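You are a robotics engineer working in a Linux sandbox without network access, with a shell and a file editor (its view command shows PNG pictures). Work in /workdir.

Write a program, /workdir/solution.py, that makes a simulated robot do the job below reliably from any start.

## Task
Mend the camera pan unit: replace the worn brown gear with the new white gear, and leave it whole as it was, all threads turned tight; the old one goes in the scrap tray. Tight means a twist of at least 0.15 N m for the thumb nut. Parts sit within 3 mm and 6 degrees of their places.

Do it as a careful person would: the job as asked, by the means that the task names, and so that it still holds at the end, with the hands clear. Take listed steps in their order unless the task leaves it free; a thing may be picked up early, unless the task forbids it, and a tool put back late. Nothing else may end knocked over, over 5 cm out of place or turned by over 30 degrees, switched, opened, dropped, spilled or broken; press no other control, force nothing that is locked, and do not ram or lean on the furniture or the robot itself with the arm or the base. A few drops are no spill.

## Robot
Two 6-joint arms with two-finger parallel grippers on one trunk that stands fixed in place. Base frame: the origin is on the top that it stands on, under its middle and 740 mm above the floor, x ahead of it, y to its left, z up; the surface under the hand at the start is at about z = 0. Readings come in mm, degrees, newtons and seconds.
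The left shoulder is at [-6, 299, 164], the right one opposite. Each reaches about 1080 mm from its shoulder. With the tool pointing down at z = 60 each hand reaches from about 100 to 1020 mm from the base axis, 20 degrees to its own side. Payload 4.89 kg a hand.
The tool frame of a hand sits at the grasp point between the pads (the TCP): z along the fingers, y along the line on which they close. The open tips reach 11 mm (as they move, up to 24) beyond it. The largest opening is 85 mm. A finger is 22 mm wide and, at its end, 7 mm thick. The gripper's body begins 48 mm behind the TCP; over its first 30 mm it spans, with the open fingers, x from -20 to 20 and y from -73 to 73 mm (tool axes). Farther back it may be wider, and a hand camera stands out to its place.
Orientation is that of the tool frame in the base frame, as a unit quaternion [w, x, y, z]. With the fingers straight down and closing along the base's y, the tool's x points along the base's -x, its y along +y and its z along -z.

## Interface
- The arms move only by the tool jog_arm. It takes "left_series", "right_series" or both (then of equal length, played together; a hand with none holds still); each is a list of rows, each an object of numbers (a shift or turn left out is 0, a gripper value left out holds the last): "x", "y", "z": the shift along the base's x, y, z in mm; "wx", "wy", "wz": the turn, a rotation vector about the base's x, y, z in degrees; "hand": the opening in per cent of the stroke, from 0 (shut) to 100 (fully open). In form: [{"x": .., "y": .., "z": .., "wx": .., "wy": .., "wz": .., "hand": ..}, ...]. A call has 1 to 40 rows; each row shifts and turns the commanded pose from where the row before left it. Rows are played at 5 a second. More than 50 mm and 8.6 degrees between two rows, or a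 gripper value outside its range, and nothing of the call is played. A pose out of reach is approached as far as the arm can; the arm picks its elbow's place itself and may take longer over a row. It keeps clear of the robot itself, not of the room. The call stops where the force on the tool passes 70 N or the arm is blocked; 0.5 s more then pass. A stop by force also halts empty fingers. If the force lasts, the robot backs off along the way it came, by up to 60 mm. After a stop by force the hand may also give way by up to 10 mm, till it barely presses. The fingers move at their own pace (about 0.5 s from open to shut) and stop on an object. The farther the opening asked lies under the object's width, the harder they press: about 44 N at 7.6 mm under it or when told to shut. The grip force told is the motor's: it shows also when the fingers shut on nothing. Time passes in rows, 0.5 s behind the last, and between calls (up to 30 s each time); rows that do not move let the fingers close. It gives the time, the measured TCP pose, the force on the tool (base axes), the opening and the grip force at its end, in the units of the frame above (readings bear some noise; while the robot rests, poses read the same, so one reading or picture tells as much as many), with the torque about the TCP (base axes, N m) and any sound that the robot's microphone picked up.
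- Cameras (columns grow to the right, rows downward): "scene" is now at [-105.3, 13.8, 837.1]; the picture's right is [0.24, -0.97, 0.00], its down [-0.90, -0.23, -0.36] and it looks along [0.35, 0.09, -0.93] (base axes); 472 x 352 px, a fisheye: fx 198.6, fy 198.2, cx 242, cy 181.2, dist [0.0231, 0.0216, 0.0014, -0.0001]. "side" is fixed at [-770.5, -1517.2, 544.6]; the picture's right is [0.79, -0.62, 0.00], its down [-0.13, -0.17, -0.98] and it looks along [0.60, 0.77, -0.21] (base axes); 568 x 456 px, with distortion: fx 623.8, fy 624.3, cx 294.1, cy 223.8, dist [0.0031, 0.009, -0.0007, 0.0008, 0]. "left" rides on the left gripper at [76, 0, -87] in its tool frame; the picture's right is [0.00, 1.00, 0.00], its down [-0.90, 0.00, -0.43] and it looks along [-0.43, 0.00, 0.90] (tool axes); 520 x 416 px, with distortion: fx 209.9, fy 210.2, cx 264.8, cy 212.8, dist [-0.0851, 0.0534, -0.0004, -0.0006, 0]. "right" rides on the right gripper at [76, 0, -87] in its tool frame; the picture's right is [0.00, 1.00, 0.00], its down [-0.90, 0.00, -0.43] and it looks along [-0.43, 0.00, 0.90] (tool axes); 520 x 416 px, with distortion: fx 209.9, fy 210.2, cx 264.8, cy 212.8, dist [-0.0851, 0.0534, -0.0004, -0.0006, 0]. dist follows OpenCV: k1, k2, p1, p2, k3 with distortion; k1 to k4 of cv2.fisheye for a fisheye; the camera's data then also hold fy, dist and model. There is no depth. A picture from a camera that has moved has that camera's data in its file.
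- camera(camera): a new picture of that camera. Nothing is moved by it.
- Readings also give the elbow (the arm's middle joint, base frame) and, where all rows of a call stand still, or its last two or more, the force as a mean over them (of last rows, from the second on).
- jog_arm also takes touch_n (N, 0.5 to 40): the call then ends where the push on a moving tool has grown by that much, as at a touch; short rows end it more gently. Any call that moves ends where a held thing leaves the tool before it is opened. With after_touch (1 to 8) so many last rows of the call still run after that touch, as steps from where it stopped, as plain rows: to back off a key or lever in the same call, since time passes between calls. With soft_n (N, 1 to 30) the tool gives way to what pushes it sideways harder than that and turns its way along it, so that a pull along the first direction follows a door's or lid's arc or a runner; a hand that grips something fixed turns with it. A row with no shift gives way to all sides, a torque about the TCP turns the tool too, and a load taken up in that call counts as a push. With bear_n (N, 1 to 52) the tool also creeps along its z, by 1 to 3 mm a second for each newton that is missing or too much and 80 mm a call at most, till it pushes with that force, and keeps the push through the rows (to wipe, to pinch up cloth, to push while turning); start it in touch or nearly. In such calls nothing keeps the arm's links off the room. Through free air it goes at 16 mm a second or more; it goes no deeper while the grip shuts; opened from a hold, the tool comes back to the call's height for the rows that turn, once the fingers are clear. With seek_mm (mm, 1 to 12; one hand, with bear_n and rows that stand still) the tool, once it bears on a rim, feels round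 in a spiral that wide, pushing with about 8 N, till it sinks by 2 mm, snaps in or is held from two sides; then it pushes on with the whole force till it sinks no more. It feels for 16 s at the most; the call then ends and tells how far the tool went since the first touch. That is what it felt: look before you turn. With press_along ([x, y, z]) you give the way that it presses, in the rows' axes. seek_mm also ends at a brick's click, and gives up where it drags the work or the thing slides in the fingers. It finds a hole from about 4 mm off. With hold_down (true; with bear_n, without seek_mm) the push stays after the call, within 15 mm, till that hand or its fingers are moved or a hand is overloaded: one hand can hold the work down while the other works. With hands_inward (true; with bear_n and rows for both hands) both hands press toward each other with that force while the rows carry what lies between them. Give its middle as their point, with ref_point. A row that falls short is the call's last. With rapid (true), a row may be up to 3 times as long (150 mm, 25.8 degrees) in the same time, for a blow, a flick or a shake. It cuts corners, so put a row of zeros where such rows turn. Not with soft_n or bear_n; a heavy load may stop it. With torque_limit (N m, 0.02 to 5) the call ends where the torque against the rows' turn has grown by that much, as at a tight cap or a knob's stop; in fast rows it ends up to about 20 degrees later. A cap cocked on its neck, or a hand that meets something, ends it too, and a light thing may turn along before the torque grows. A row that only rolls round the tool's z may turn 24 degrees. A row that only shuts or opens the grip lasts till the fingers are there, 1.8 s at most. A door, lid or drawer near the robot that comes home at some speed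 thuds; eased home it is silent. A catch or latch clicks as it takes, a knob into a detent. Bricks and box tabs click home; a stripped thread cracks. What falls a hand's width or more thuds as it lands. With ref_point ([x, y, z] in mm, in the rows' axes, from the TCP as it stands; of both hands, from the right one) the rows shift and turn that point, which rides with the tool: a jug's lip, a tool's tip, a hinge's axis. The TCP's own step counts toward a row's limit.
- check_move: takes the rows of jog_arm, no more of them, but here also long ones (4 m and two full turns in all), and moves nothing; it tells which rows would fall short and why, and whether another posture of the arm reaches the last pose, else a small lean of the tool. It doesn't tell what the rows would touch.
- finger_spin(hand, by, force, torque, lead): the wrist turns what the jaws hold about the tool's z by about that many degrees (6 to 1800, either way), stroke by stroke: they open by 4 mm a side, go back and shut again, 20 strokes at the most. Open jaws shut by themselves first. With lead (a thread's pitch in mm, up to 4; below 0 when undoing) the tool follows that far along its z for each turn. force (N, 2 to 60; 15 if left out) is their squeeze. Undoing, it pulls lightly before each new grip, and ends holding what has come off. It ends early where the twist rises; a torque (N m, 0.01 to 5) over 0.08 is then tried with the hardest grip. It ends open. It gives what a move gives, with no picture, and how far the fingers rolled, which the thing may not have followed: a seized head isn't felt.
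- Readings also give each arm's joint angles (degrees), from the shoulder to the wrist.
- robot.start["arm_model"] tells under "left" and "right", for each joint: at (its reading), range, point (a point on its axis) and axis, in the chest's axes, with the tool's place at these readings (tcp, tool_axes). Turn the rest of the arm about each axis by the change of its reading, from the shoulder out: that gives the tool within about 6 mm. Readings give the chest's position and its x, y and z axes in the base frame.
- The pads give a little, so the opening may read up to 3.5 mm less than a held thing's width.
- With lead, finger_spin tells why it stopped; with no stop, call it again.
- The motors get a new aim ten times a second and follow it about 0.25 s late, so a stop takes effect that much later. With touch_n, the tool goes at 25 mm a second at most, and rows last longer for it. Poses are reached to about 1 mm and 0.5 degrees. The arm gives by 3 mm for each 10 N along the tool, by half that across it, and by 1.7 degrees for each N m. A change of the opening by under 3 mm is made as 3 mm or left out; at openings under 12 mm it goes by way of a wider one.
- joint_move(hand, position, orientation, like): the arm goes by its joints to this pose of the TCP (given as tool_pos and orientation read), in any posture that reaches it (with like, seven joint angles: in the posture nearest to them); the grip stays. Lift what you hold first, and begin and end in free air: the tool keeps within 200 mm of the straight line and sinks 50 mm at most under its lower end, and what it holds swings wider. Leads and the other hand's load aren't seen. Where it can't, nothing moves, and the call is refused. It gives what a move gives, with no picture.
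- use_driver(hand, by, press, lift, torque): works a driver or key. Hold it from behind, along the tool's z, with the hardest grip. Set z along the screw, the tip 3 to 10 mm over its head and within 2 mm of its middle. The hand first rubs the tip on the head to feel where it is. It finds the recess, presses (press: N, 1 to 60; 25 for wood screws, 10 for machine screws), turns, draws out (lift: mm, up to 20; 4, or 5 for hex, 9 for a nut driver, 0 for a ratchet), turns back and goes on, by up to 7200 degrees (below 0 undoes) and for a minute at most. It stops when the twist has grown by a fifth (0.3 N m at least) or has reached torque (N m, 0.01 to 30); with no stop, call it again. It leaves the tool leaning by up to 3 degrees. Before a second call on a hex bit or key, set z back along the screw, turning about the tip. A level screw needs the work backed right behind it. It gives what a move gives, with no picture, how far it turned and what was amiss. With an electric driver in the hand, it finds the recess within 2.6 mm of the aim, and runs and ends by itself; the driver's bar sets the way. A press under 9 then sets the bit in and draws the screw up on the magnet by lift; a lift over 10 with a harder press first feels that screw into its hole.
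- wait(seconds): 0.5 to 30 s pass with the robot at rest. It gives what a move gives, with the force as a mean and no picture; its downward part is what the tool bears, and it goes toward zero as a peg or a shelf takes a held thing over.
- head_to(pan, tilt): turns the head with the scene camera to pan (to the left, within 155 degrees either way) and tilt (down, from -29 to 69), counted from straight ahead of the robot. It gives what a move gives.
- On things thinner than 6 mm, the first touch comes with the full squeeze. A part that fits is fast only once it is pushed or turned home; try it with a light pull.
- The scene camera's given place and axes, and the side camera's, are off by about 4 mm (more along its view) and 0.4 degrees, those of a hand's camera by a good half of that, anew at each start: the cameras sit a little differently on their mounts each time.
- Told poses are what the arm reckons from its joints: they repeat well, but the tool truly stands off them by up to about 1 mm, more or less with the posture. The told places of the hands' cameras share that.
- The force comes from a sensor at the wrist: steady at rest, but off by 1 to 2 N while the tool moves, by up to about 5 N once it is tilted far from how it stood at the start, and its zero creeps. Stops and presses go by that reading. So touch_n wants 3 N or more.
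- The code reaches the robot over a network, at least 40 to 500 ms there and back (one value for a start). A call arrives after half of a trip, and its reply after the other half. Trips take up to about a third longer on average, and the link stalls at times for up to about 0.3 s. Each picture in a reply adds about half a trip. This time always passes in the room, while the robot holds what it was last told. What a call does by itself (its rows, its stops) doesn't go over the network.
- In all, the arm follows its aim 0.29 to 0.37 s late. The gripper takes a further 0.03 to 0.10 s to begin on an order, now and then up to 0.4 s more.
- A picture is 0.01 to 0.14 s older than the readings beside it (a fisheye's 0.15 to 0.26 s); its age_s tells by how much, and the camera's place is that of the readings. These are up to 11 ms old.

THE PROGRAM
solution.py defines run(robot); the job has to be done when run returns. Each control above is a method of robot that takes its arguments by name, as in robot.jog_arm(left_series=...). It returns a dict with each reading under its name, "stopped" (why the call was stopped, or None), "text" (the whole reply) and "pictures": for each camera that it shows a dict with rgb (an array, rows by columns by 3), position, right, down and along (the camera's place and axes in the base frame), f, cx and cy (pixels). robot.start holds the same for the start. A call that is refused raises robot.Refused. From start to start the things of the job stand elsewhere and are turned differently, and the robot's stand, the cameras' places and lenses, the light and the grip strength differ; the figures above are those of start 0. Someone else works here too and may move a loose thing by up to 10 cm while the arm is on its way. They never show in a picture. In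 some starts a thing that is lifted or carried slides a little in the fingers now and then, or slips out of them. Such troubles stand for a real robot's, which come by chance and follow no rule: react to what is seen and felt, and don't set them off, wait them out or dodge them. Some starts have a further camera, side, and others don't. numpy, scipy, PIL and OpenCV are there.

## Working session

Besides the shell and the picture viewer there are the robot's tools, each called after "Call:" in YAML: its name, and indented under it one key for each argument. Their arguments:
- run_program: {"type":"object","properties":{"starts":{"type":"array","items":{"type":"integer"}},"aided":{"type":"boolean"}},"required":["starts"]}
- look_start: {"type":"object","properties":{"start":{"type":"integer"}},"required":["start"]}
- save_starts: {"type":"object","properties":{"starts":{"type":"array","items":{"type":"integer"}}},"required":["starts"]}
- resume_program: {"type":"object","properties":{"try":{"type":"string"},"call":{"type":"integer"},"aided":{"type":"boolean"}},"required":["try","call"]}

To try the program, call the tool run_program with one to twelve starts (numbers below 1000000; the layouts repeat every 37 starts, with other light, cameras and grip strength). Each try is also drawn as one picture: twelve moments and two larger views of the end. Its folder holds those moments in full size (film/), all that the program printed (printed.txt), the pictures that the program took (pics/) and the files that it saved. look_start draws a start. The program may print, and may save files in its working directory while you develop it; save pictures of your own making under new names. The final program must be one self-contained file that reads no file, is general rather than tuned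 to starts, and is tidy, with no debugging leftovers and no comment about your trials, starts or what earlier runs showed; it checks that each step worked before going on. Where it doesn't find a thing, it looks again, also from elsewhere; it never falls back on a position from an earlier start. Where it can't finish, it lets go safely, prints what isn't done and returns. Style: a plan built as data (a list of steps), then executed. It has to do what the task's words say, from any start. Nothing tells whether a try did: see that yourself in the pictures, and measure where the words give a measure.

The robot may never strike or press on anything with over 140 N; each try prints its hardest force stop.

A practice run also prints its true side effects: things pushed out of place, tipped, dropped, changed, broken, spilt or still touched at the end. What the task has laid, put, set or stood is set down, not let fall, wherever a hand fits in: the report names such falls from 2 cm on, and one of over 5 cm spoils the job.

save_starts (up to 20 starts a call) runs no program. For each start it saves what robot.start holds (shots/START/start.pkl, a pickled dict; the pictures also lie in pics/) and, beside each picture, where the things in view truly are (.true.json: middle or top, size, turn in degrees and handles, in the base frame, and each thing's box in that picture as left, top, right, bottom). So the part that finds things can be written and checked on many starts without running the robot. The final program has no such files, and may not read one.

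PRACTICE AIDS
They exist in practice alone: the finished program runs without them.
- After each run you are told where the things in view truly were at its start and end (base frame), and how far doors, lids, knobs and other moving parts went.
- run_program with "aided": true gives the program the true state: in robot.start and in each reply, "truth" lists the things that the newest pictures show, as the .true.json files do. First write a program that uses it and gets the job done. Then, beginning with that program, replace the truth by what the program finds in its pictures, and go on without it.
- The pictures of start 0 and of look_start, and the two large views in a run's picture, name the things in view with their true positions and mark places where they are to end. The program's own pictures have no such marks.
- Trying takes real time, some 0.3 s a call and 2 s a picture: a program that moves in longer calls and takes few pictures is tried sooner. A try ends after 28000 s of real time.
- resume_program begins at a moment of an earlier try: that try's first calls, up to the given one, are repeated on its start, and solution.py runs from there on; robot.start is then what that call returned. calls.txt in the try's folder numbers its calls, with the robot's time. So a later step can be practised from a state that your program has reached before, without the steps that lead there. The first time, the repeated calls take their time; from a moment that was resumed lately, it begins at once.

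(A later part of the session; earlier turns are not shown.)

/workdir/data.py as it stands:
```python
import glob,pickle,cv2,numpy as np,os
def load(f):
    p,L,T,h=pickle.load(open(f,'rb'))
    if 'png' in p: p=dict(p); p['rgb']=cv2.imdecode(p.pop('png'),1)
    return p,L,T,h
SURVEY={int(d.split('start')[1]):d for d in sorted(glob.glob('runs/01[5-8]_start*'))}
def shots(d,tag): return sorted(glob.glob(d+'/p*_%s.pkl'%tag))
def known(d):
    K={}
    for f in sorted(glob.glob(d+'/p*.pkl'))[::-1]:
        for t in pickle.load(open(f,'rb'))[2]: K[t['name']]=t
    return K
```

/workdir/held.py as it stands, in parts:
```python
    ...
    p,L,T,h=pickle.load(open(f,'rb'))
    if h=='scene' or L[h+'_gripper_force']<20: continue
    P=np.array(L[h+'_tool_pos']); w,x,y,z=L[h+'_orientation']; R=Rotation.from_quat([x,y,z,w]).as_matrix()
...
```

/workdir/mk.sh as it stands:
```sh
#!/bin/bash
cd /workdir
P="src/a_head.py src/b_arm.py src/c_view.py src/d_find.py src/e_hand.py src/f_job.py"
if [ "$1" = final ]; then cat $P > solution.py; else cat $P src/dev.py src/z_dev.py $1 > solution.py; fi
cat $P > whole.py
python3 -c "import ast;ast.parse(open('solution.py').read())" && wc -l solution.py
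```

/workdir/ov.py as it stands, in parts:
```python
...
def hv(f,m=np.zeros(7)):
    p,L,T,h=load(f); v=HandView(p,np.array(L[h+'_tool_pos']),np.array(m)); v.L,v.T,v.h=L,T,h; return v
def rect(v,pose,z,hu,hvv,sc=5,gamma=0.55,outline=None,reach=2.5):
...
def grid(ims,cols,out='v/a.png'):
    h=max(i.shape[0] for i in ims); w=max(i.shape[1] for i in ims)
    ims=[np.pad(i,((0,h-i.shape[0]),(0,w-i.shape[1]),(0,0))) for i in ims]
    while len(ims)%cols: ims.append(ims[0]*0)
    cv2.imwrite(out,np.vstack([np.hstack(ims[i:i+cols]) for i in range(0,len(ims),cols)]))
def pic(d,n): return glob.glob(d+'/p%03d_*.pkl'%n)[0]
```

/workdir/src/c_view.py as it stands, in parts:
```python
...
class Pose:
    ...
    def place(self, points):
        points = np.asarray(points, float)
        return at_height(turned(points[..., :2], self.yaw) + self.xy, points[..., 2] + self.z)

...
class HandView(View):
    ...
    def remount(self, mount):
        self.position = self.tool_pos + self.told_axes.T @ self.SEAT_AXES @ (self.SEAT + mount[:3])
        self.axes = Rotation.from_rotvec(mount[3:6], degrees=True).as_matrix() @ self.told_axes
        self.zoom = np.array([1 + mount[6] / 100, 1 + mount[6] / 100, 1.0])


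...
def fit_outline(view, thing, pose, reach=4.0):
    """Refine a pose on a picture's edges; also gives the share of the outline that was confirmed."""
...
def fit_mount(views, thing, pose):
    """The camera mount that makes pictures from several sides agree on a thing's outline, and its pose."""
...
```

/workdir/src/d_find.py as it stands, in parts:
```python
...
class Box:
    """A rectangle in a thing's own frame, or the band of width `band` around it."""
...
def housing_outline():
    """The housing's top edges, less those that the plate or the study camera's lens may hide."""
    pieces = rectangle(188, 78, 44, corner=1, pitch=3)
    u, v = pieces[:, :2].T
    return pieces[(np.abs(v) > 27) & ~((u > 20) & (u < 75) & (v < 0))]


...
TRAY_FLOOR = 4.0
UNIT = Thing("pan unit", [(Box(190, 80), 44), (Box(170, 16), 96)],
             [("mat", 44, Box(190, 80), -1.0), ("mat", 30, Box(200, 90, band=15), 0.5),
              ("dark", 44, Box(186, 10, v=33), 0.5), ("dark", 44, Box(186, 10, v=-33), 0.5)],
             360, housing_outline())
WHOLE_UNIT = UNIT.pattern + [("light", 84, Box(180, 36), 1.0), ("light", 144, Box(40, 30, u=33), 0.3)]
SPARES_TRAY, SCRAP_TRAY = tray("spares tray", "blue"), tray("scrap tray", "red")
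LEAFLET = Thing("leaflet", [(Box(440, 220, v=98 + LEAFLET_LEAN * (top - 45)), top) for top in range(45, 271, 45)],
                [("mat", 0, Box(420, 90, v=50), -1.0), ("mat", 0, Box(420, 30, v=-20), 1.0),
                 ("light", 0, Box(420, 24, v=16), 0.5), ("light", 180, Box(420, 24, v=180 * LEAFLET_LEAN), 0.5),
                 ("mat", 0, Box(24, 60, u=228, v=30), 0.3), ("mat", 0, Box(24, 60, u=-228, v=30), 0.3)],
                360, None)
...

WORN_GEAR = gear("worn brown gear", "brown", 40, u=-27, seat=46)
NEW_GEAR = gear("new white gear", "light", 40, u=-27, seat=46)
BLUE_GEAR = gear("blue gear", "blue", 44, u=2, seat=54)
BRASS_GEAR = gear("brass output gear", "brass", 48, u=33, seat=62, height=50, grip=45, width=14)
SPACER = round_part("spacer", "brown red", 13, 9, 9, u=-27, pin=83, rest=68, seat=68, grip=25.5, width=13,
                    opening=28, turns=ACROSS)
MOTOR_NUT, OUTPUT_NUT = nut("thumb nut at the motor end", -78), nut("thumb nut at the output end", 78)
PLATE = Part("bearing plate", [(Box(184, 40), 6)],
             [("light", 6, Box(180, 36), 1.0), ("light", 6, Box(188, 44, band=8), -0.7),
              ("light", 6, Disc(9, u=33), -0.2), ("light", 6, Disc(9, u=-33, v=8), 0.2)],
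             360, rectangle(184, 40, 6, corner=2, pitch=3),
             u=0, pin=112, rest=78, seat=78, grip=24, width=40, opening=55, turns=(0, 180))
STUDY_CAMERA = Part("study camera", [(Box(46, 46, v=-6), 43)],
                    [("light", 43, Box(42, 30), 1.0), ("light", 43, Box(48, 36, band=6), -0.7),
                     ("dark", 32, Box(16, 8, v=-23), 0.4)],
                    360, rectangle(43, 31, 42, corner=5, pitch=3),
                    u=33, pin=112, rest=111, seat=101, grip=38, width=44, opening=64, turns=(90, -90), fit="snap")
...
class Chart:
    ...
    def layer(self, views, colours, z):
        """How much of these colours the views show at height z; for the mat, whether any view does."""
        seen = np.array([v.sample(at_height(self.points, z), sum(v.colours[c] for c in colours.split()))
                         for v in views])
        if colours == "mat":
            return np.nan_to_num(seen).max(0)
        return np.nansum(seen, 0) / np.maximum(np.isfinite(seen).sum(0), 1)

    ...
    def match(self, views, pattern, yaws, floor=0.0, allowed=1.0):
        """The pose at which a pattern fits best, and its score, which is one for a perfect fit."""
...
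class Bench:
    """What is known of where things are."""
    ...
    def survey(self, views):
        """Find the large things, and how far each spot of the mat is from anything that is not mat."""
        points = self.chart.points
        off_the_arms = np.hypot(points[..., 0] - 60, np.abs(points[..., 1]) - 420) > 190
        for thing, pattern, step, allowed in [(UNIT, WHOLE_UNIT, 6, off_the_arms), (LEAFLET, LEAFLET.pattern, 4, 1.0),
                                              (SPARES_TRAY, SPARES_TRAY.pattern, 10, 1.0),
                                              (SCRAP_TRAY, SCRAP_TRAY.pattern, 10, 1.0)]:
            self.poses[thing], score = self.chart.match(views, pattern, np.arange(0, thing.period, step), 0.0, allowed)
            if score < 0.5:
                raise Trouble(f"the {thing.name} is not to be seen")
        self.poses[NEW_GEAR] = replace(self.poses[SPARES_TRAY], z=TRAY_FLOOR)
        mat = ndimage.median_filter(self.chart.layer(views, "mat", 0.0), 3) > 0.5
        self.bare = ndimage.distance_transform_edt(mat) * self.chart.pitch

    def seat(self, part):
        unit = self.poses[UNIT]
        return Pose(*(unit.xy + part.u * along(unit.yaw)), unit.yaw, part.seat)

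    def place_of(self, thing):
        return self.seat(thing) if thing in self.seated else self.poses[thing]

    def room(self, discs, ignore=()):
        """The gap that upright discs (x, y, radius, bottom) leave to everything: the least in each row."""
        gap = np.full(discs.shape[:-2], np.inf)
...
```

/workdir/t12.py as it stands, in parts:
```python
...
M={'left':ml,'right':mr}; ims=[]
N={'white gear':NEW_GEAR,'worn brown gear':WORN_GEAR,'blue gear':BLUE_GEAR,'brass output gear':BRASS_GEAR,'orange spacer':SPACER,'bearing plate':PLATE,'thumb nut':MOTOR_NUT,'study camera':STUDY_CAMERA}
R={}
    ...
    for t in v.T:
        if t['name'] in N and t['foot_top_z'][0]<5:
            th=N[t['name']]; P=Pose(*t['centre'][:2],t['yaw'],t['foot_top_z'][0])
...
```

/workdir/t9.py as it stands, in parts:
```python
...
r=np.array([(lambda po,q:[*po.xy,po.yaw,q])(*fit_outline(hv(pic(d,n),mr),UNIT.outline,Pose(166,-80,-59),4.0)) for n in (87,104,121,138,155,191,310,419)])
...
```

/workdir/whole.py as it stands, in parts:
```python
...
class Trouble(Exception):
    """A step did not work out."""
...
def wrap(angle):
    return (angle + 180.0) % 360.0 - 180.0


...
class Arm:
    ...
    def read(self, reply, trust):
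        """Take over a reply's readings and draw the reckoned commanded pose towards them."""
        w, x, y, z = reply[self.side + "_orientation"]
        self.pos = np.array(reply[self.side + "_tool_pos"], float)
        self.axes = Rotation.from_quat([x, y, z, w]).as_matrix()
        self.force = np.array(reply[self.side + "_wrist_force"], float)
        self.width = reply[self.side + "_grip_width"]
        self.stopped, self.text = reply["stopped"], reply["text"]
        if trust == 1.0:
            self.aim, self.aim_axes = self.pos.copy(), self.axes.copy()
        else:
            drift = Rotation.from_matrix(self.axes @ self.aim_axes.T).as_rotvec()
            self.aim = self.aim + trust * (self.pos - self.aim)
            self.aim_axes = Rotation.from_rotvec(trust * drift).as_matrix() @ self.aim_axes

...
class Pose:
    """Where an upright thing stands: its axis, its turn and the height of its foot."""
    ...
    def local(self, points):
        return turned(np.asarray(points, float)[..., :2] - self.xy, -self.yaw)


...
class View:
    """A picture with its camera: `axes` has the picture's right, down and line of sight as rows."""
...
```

View /workdir/v/a.png

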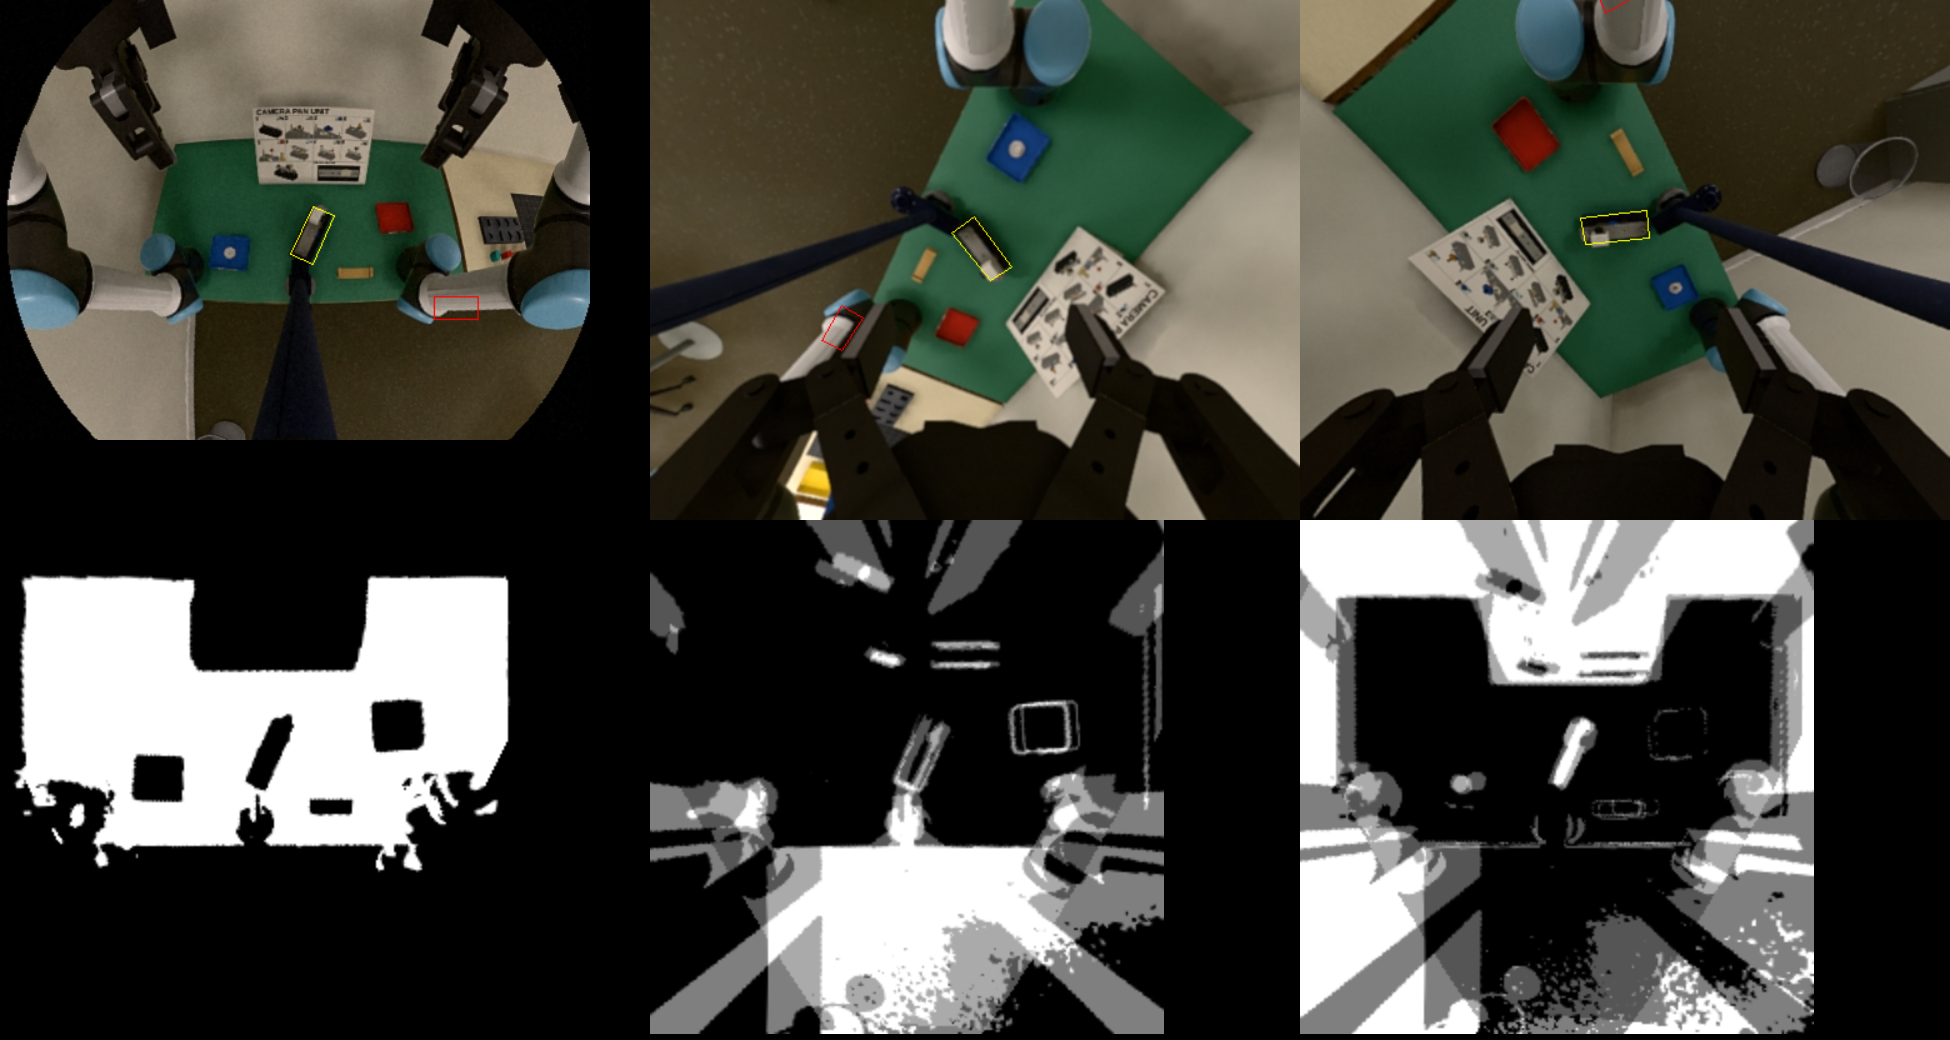

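```bash
cd /workdir && python3 - <<'E'
s=open('src/d_find.py').read()
a=s.index('        points = self.chart.points\n        off_the_arms'); b=s.index('    def seat(self')
new='''        mat = ndimage.median_filter(self.chart.layer(views, "mat", 0.0), 3) > 0.5
        self.bare = ndimage.distance_transform_edt(mat) * self.chart.pitch
        amid_mat = np.minimum(ndimage.uniform_filter(mat.astype(float), 45) / 0.5, 1.0)
        for thing, pattern, step, allowed in [(UNIT, WHOLE_UNIT, 6, amid_mat), (LEAFLET, LEAFLET.pattern, 4, 1.0),
                                              (SPARES_TRAY, SPARES_TRAY.pattern, 10, 1.0),
                                              (SCRAP_TRAY, SCRAP_TRAY.pattern, 10, 1.0)]:
            self.poses[thing], score = self.chart.match(views, pattern, np.arange(0, thing.period, step), 0.0, allowed)
            if score < 0.5:
                raise Trouble(f"the {thing.name} is not to be seen")
        self.poses[NEW_GEAR] = replace(self.poses[SPARES_TRAY], z=TRAY_FLOOR)

'''
s=s[:a]+new+s[b:]
s=s.replace('("mat", 30, Box(200, 90, band=15), 0.5)','("mat", 30, Box(200, 90, band=15), 1.0)')
open('src/d_find.py','w').write(s)
E
./mk.sh; cat > t5.py <<'E'
from whole import *
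from data import *
import time,sys
for s,d in sorted(SURVEY.items())[int(sys.argv[1])::2]:
    K=known(d); t0=time.time()
    def P(n): t=K[n]; return Pose(*(t.get('centre') or t['top'])[:2],t['yaw'])
    vs=[View(load(shots(d,t)[0])[0]) for t in['scene','idleL','idleR']]
    b=Bench(); sc=[]; m=b.chart.match; al=[]
    b.chart.match=lambda *a,**k:(lambda r:(sc.append(r[1]),al.append(a),r)[2])(m(*a,**k))
    b.survey(vs); o=str(s)
    a=al[0]; second=m(*a[:4],a[4]*(np.linalg.norm(b.chart.points-b.poses[UNIT].xy,axis=-1)>130))[1]
    for (t,n),q in zip([(UNIT,'pan unit housing'),(LEAFLET,'pan unit leaflet'),(SPARES_TRAY,'spares tray'),(SCRAP_TRAY,'pan scrap')],sc):
        p=b.poses[t]; T=P(n); o+=' | %s %4.0f %.2f'%(T.local(p.xy).round(),(p.yaw-T.yaw+t.period/2)%t.period-t.period/2,q)
    print(o,'2nd %.2f %.1fs'%(second,time.time()-t0))
E
python3 t5.py 0 > /tmp/o0 & python3 t5.py 1 > /tmp/o1; wait; sort -n /tmp/o0 /tmp/o1
```

```text
1185 solution.py
0 | [2. 2.]   -1 0.80 | [  -2. -102.]    1 0.91 | [-1.  1.]   -1 0.83 | [-3.  1.]  -10 0.84 2nd 0.53 5.7s
1 | [-1. -2.]    3 0.74 | [  -5. -104.]   -1 0.93 | [-1.  0.]    7 0.77 | [-3. -0.]   -4 0.90 2nd 0.55 5.7s
2 | [-1. -1.]    2 0.76 | [   0. -100.]    1 0.93 | [2. 2.]   -8 0.81 | [-0. -1.]   -5 0.87 2nd 0.56 5.7s
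3 | [3. 1.]   -2 0.77 | [   4. -103.]    0 0.94 | [1. 1.]    5 0.81 | [-1.  3.]    1 0.80 2nd 0.54 5.7s
4 | [0. 6.]    3 0.74 | [ -2. -95.]   -1 0.92 | [3. 2.]    4 0.82 | [1. 6.]    3 0.90 2nd 0.59 5.7s
5 | [2. 4.]    0 0.66 | [  -3. -101.]   -2 0.92 | [-0.  4.]   -7 0.79 | [-6.  2.]    7 0.85 2nd 0.53 5.7s
6 | [-4.  2.]    4 0.71 | [   0. -103.]   -1 0.94 | [-3.  2.]    4 0.80 | [-3.  3.]    1 0.88 2nd 0.53 5.8s
7 | [-4.  5.]   -3 0.72 | [  -9. -103.]   -2 0.92 | [-10.  -2.]    8 0.76 | [-8. -2.]    0 0.82 2nd 0.52 5.8s
8 | [-1.  7.]    2 0.72 | [  1. -95.]    1 0.92 | [-6.  3.]    2 0.80 | [-2.  1.]    0 0.86 2nd 0.55 5.7s
9 | [-6.  5.]    4 0.71 | [  2. -96.]    0 0.92 | [3. 6.]    5 0.81 | [3. 6.]    3 0.89 2nd 0.54 5.8s
10 | [-4.  3.]    2 0.71 | [ -1. -98.]    1 0.93 | [0. 0.]    0 0.77 | [-4.  2.]  -11 0.82 2nd 0.55 5.6s
11 | [1. 3.]    1 0.75 | [   5. -100.]   -2 0.92 | [2. 2.]   -2 0.80 | [-1.  3.]   -4 0.89 2nd 0.53 5.8s
12 | [-5.  2.]   -1 0.71 | [  -4. -103.]   -1 0.92 | [-2.  1.]    1 0.81 | [ 1. -2.]   -1 0.85 2nd 0.53 5.8s
13 | [2. 1.]   -1 0.71 | [  1. -97.]   -1 0.91 | [-2.  4.]   -4 0.80 | [ 1. -0.]    1 0.88 2nd 0.54 5.8s
14 | [4. 1.]    3 0.74 | [  6. -98.]   -1 0.93 | [6. 5.]    0 0.82 | [3. 0.]    0 0.88 2nd 0.54 5.7s
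15 | [-1.  2.]    1 0.76 | [   2. -100.]    1 0.90 | [-3.  1.]    4 0.82 | [-3.  0.]    8 0.87 2nd 0.56 5.8s
16 | [ 0. -4.]    4 0.78 | [  -1. -102.]   -2 0.86 | [ 3. -2.]    4 0.83 | [-1. -1.]    4 0.88 2nd 0.59 5.7s
17 | [-2.  3.]    3 0.71 | [ -2. -92.]    1 0.92 | [-6.  5.]   -3 0.81 | [2. 5.]   -2 0.88 2nd 0.53 5.8s
18 | [3. 1.]    0 0.79 | [   3. -101.]    0 0.94 | [-0. -2.]    4 0.82 | [ 5. -2.]   -1 0.89 2nd 0.54 5.6s
19 | [3. 4.]    1 0.75 | [  3. -98.]    1 0.91 | [-0.  2.]    1 0.80 | [-2.  2.]    1 0.90 2nd 0.53 5.7s
20 | [0. 1.]   -2 0.80 | [  -1. -102.]   -1 0.81 | [-1.  2.]    5 0.82 | [2. 1.]    1 0.90 2nd 0.54 5.5s
21 | [-2.  1.]    2 0.73 | [   2. -104.]    1 0.93 | [3. 0.]   -5 0.82 | [0. 3.]    4 0.88 2nd 0.53 5.6s
22 | [-3.  7.]    0 0.69 | [ -5. -95.]   -1 0.90 | [-3.  5.]   -3 0.79 | [3. 4.]   -8 0.85 2nd 0.54 5.6s
23 | [-2.  1.]    4 0.74 | [  -2. -104.]   -1 0.88 | [-1. -3.]    2 0.82 | [-6. -1.]    3 0.86 2nd 0.54 5.7s
24 | [4. 5.]    1 0.74 | [  5. -95.]   -1 0.93 | [3. 2.]    0 0.81 | [8. 5.]   -6 0.86 2nd 0.55 5.8s
25 | [7. 2.]    2 0.74 | [  6. -98.]    1 0.89 | [-1.  2.]    0 0.82 | [-0.  1.]   -2 0.84 2nd 0.53 5.8s
26 | [-2.  4.]    1 0.72 | [ -4. -98.]    1 0.94 | [-7.  0.]    3 0.79 | [-4. -3.]    1 0.86 2nd 0.53 5.9s
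27 | [1. 3.]    0 0.70 | [  -0. -103.]    0 0.94 | [-1.  0.]    2 0.80 | [-1.  5.]    0 0.86 2nd 0.53 5.8s
28 | [-4.  5.]    2 0.70 | [   2. -100.]    0 0.93 | [-1.  2.]   -6 0.78 | [-3. -2.]   -9 0.84 2nd 0.54 5.9s
29 | [ 5. -1.]    2 0.73 | [  5. -96.]   -2 0.94 | [1. 4.]   -7 0.79 | [5. 3.]    0 0.85 2nd 0.54 5.9s
30 | [-0.  2.]    2 0.71 | [ -3. -97.]   -2 0.90 | [-2. -1.]   -2 0.80 | [ 1. -0.]    6 0.85 2nd 0.54 5.8s
31 | [-1.  3.]    0 0.75 | [ -1. -99.]    0 0.91 | [-4.  3.]   -7 0.79 | [-2. -2.]   -2 0.86 2nd 0.51 5.9s
32 | [-4.  4.]    3 0.72 | [ -2. -97.]   -2 0.83 | [-3.  0.]    4 0.82 | [-6. -0.]    0 0.88 2nd 0.51 5.8s
33 | [-1.  0.]    4 0.77 | [  -0. -102.]   -1 0.91 | [-2. -0.]   -2 0.82 | [-1.  3.]    5 0.87 2nd 0.53 5.8s
34 | [1. 4.]   -2 0.76 | [   4. -101.]   -2 0.93 | [-2.  5.]    4 0.83 | [3. 5.]   -2 0.89 2nd 0.53 5.9s
35 | [ 4. -1.]    2 0.72 | [  6. -95.]    3 0.86 | [-1.  0.]    3 0.81 | [ 1. -0.]    4 0.84 2nd 0.53 5.9s
36 | [-2. -6.]    3 0.78 | [  -7. -105.]    1 0.92 | [-3. -5.]   -1 0.78 | [-5. -4.]   -3 0.87 2nd 0.55 5.8s
38 | [-4.  2.]    3 0.75 | [ -0. -98.]   -1 0.94 | [-1.  0.]    7 0.78 | [2. 0.]   -4 0.90 2nd 0.56 6.0s
```

```bash
cd /workdir && grep -n -B7 -A3 "did not get where" runs/020_start0/log.txt | cut -c1-210 | grep -v "!! put_on\|!! fit\|!! take" | head -50; sed -n 186,200p runs/020_start0/calls.txt | cut -c1-400
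```

```text
241-  #190 638s jog_ r [98.9, -118.0, 175.4] yaw -149.6 F[-0.2, 1.5, -0.2] M[-0.23, -0.02, -0.01] w12.2  
242-  #191 picture right find-pan unit
243-     match (165.48 -80.19 yaw -59.65 z 0.0) score 0.93
244-     outline (165.66 -80.44 yaw -59.75 z 0.0) share 0.56
245-   > find pan unit (165.66 -80.44 yaw -59.75 z 0.0)
246-     T pan unit housing [165.0, -81.0, 48.0] -60.0 0 [0.0, 96.0]
247-  #193 647s jog_ r [150.9, -54.9, 186.7] yaw -59.8 F[0.3, 0.9, -0.1] M[-0.15, 0.03, 0.0] w12.2  
250-== recover 
251-  #194 648s jog_ r [151.1, -54.8, 188.2] yaw -59.7 F[0.2, 1.1, -0.2] M[-0.18, 0.03, -0.01] w12.2  
252-== park 
--
479-  #364 890s jog_ r [262.7, 40.4, 42.0] yaw -90.2 F[-0.8, 0.8, 0.7] M[-0.11, -0.11, -0.01] w28.1  
480-  #365 892s jog_ r [262.9, 40.4, 25.6] yaw -90.2 F[-0.8, 0.7, 1.1] M[-0.12, -0.11, -0.01] w28.1 {'touch_n': 5.0} 
481-  #366 893s jog_ r [262.9, 40.4, 25.6] yaw -90.2 F[-1.0, 0.9, 1.8] M[-0.14, -0.13, -0.01] w13.0  
482-  #367 895s jog_ r [263.1, 40.8, 185.1] yaw -90.2 F[0.1, 1.0, 0.3] M[-0.16, 0.02, -0.01] w13.0  
483-== fit spacer
484-  #369 904s jog_ r [103.4, -111.7, 177.2] yaw -157.0 F[-1.0, 1.2, 0.3] M[-0.17, -0.13, -0.01] w12.2  
485-  #370 905s jog_ r [98.7, -114.9, 177.4] yaw -149.6 F[-0.2, 0.0, -0.2] M[-0.02, 0.0, 0.0] w12.2  
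486:  !! find pan unit OutOfReach('the right hand did not get where it was sent')
489-== recover 
490-  #371 906s jog_ r [98.7, -115.8, 185.9] yaw -149.6 F[-1.3, 0.9, 0.2] M[-0.14, -0.18, -0.03] w12.2  
491-== park 
186 629.4 s jog_arm
187 630.6 s jog_arm
188 632.4 s jog_arm
189 632.6 s check_move
190 638.1 s jog_arm
191 638.2 s camera
192 638.6 s check_move
193 646.9 s jog_arm
194 647.9 s jog_arm
195 648.2 s check_move
196 650.8 s jog_arm
197 652.2 s jog_arm
198 655.2 s jog_arm
199 656.4 s jog_arm
200 658.5 s jog_arm
```

```bash
cd /workdir && cat > t14.py <<'E'
from ov import *
d='runs/020_start0'
mr,pr=fit_mount([hv(pic(d,n)) for n in (12,15,18,21,24,27)],UNIT,Pose(167,-79,-59))
ml,pl=fit_mount([hv(pic(d,n)) for n in (206,209,212,215,218)],UNIT,Pose(165,-81,-60))
M={'left':ml,'right':mr}; ims=[]
N={'white gear':NEW_GEAR,'worn brown gear':WORN_GEAR,'blue gear':BLUE_GEAR,'brass output gear':BRASS_GEAR,'orange spacer':SPACER,'bearing plate':PLATE,'thumb nut':MOTOR_NUT,'study camera':STUDY_CAMERA}
for f in sorted(glob.glob(d+'/p*.pkl'))[3:]:
    v=hv(f); v.remount(M[v.h]); L=v.L; h=v.h
    if L[h+'_gripper_force']<20: continue
    P=np.array(L[h+'_tool_pos']); w,x,y,z=L[h+'_orientation']; R=Rotation.from_quat([x,y,z,w]).as_matrix(); yaw=np.degrees(np.arctan2(-R[1,0],-R[0,0]))
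    for t in v.T:
        if t['name'] in N:
            th=N[t['name']]; T=Pose(*t['centre'][:2],t['yaw'],t['foot_top_z'][0])
            if th is STUDY_CAMERA: T=Pose(*T.place([0,6,0])[:2],T.yaw,T.z)
            if np.linalg.norm(T.xy-P[:2])<5 and abs(P[2]-T.z-th.grip)<4:
                turn=round(wrap(yaw-T.yaw)/90)*90 if th.period else 0
                E=Pose(*P[:2],yaw-turn,P[2]-th.grip); H=Pose(*P[:2],yaw)
                po,q=fit_outline(v,th,E)
                print(f[-30:-18],t['name'],'meas',H.local(po.xy),'%.2f'%wrap(po.yaw-E.yaw),'true',H.local(T.xy),'dz %.1f'%(T.z-E.z),'q %.2f grow %.2f'%(q,whole.GROW))
                ims.append(rect(v,replace(po,yaw=yaw),th.outline[0,2],100 if th is PLATE else 45,35,4.5,outline=None) if th is STUDY_CAMERA and 0 else rect(v,po,th.outline[0,2],100 if th is PLATE else 40,35,4.5,outline=th))
grid([i for i in ims if i.shape[1]<500],5,'v/a.png'); grid([i for i in ims if i.shape[1]>500],2,'v/b.png')
E
python3 t14.py; python3 -c "
import cv2,numpy as np
a=cv2.imread('v/a.png');b=cv2.imread('v/b.png');cv2.imwrite('v/a.png',np.vstack([a,b]))"
```

```text
_start0/p036 study camera meas [3.49 1.51] -0.32 true [0.17 0.37] dz -0.2 q 0.58 grow -1.51
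_start0/p056 thumb nut meas [2.86 0.55] 0.00 true [ 0.69 -0.64] dz 1.7 q 0.67 grow 0.29
_start0/p076 thumb nut meas [2.33 0.72] 0.00 true [ 0.16 -0.32] dz 1.6 q 0.62 grow 0.18
_start0/p093 bearing plate meas [-0.00  0.73] 0.25 true [-0.38  0.34] dz -1.7 q 0.53 grow 0.22
_start0/p110 orange spacer meas [-3.30  0.43] 0.00 true [ 0.53 -0.08] dz 0.1 q 0.46 grow -0.37
_start0/p127 brass output gear meas [4.03 0.76] -0.00 true [0.32 0.16] dz -0.6 q 0.58 grow -0.62
_start0/p144 blue gear meas [2.33 0.41] 0.00 true [0.41 0.11] dz 0.3 q 0.42 grow 0.52
_start0/p161 worn brown gear meas [3.27 2.07] -0.00 true [ 0.89 -0.06] dz -0.7 q 0.33 grow 0.38
tart0/p166_f worn brown gear meas [1.97 0.36] -0.00 true [-0.30 -0.56] dz -0.9 q 0.46 grow 0.31
_start0/p191 white gear meas [3.88 0.44] 0.00 true [ 0.78 -0.46] dz 0.6 q 0.42 grow 0.92
_start0/p232 white gear meas [-2.46 -0.07] 0.00 true [1.04 0.21] dz -0.1 q 0.29 grow 0.15
_start0/p236 white gear meas [ 0.69 -1.10] -0.00 true [ 1.43 -0.13] dz -0.2 q 0.17 grow -0.52
_start0/p284 blue gear meas [1.17 0.37] 0.00 true [0.30 0.52] dz -1.0 q 0.50 grow 0.74
_start0/p288 blue gear meas [1.99 0.15] 0.00 true [-0.33  0.46] dz -0.2 q 0.71 grow 1.21
_start0/p310 brass output gear meas [3.97 0.49] -0.00 true [-0.14 -0.04] dz 0.5 q 0.54 grow 1.28
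_start0/p314 brass output gear meas [3.82 0.10] -0.00 true [-0.54 -0.72] dz 1.2 q 0.33 grow 0.20
_start0/p394 orange spacer meas [1.46 0.15] 0.00 true [ 0.22 -0.01] dz 0.6 q 0.96 grow -0.61
_start0/p398 orange spacer meas [1.83 0.13] -0.00 true [ 0.20 -0.03] dz 0.2 q 0.62 grow -0.49
_start0/p419 bearing plate meas [-0.47  0.59] -0.13 true [-1.17 -0.03] dz 0.5 q 0.53 grow 0.45
_start0/p423 bearing plate meas [-0.35  0.77] -0.17 true [-1.39 -0.01] dz 0.2 q 0.82 grow 0.51
```

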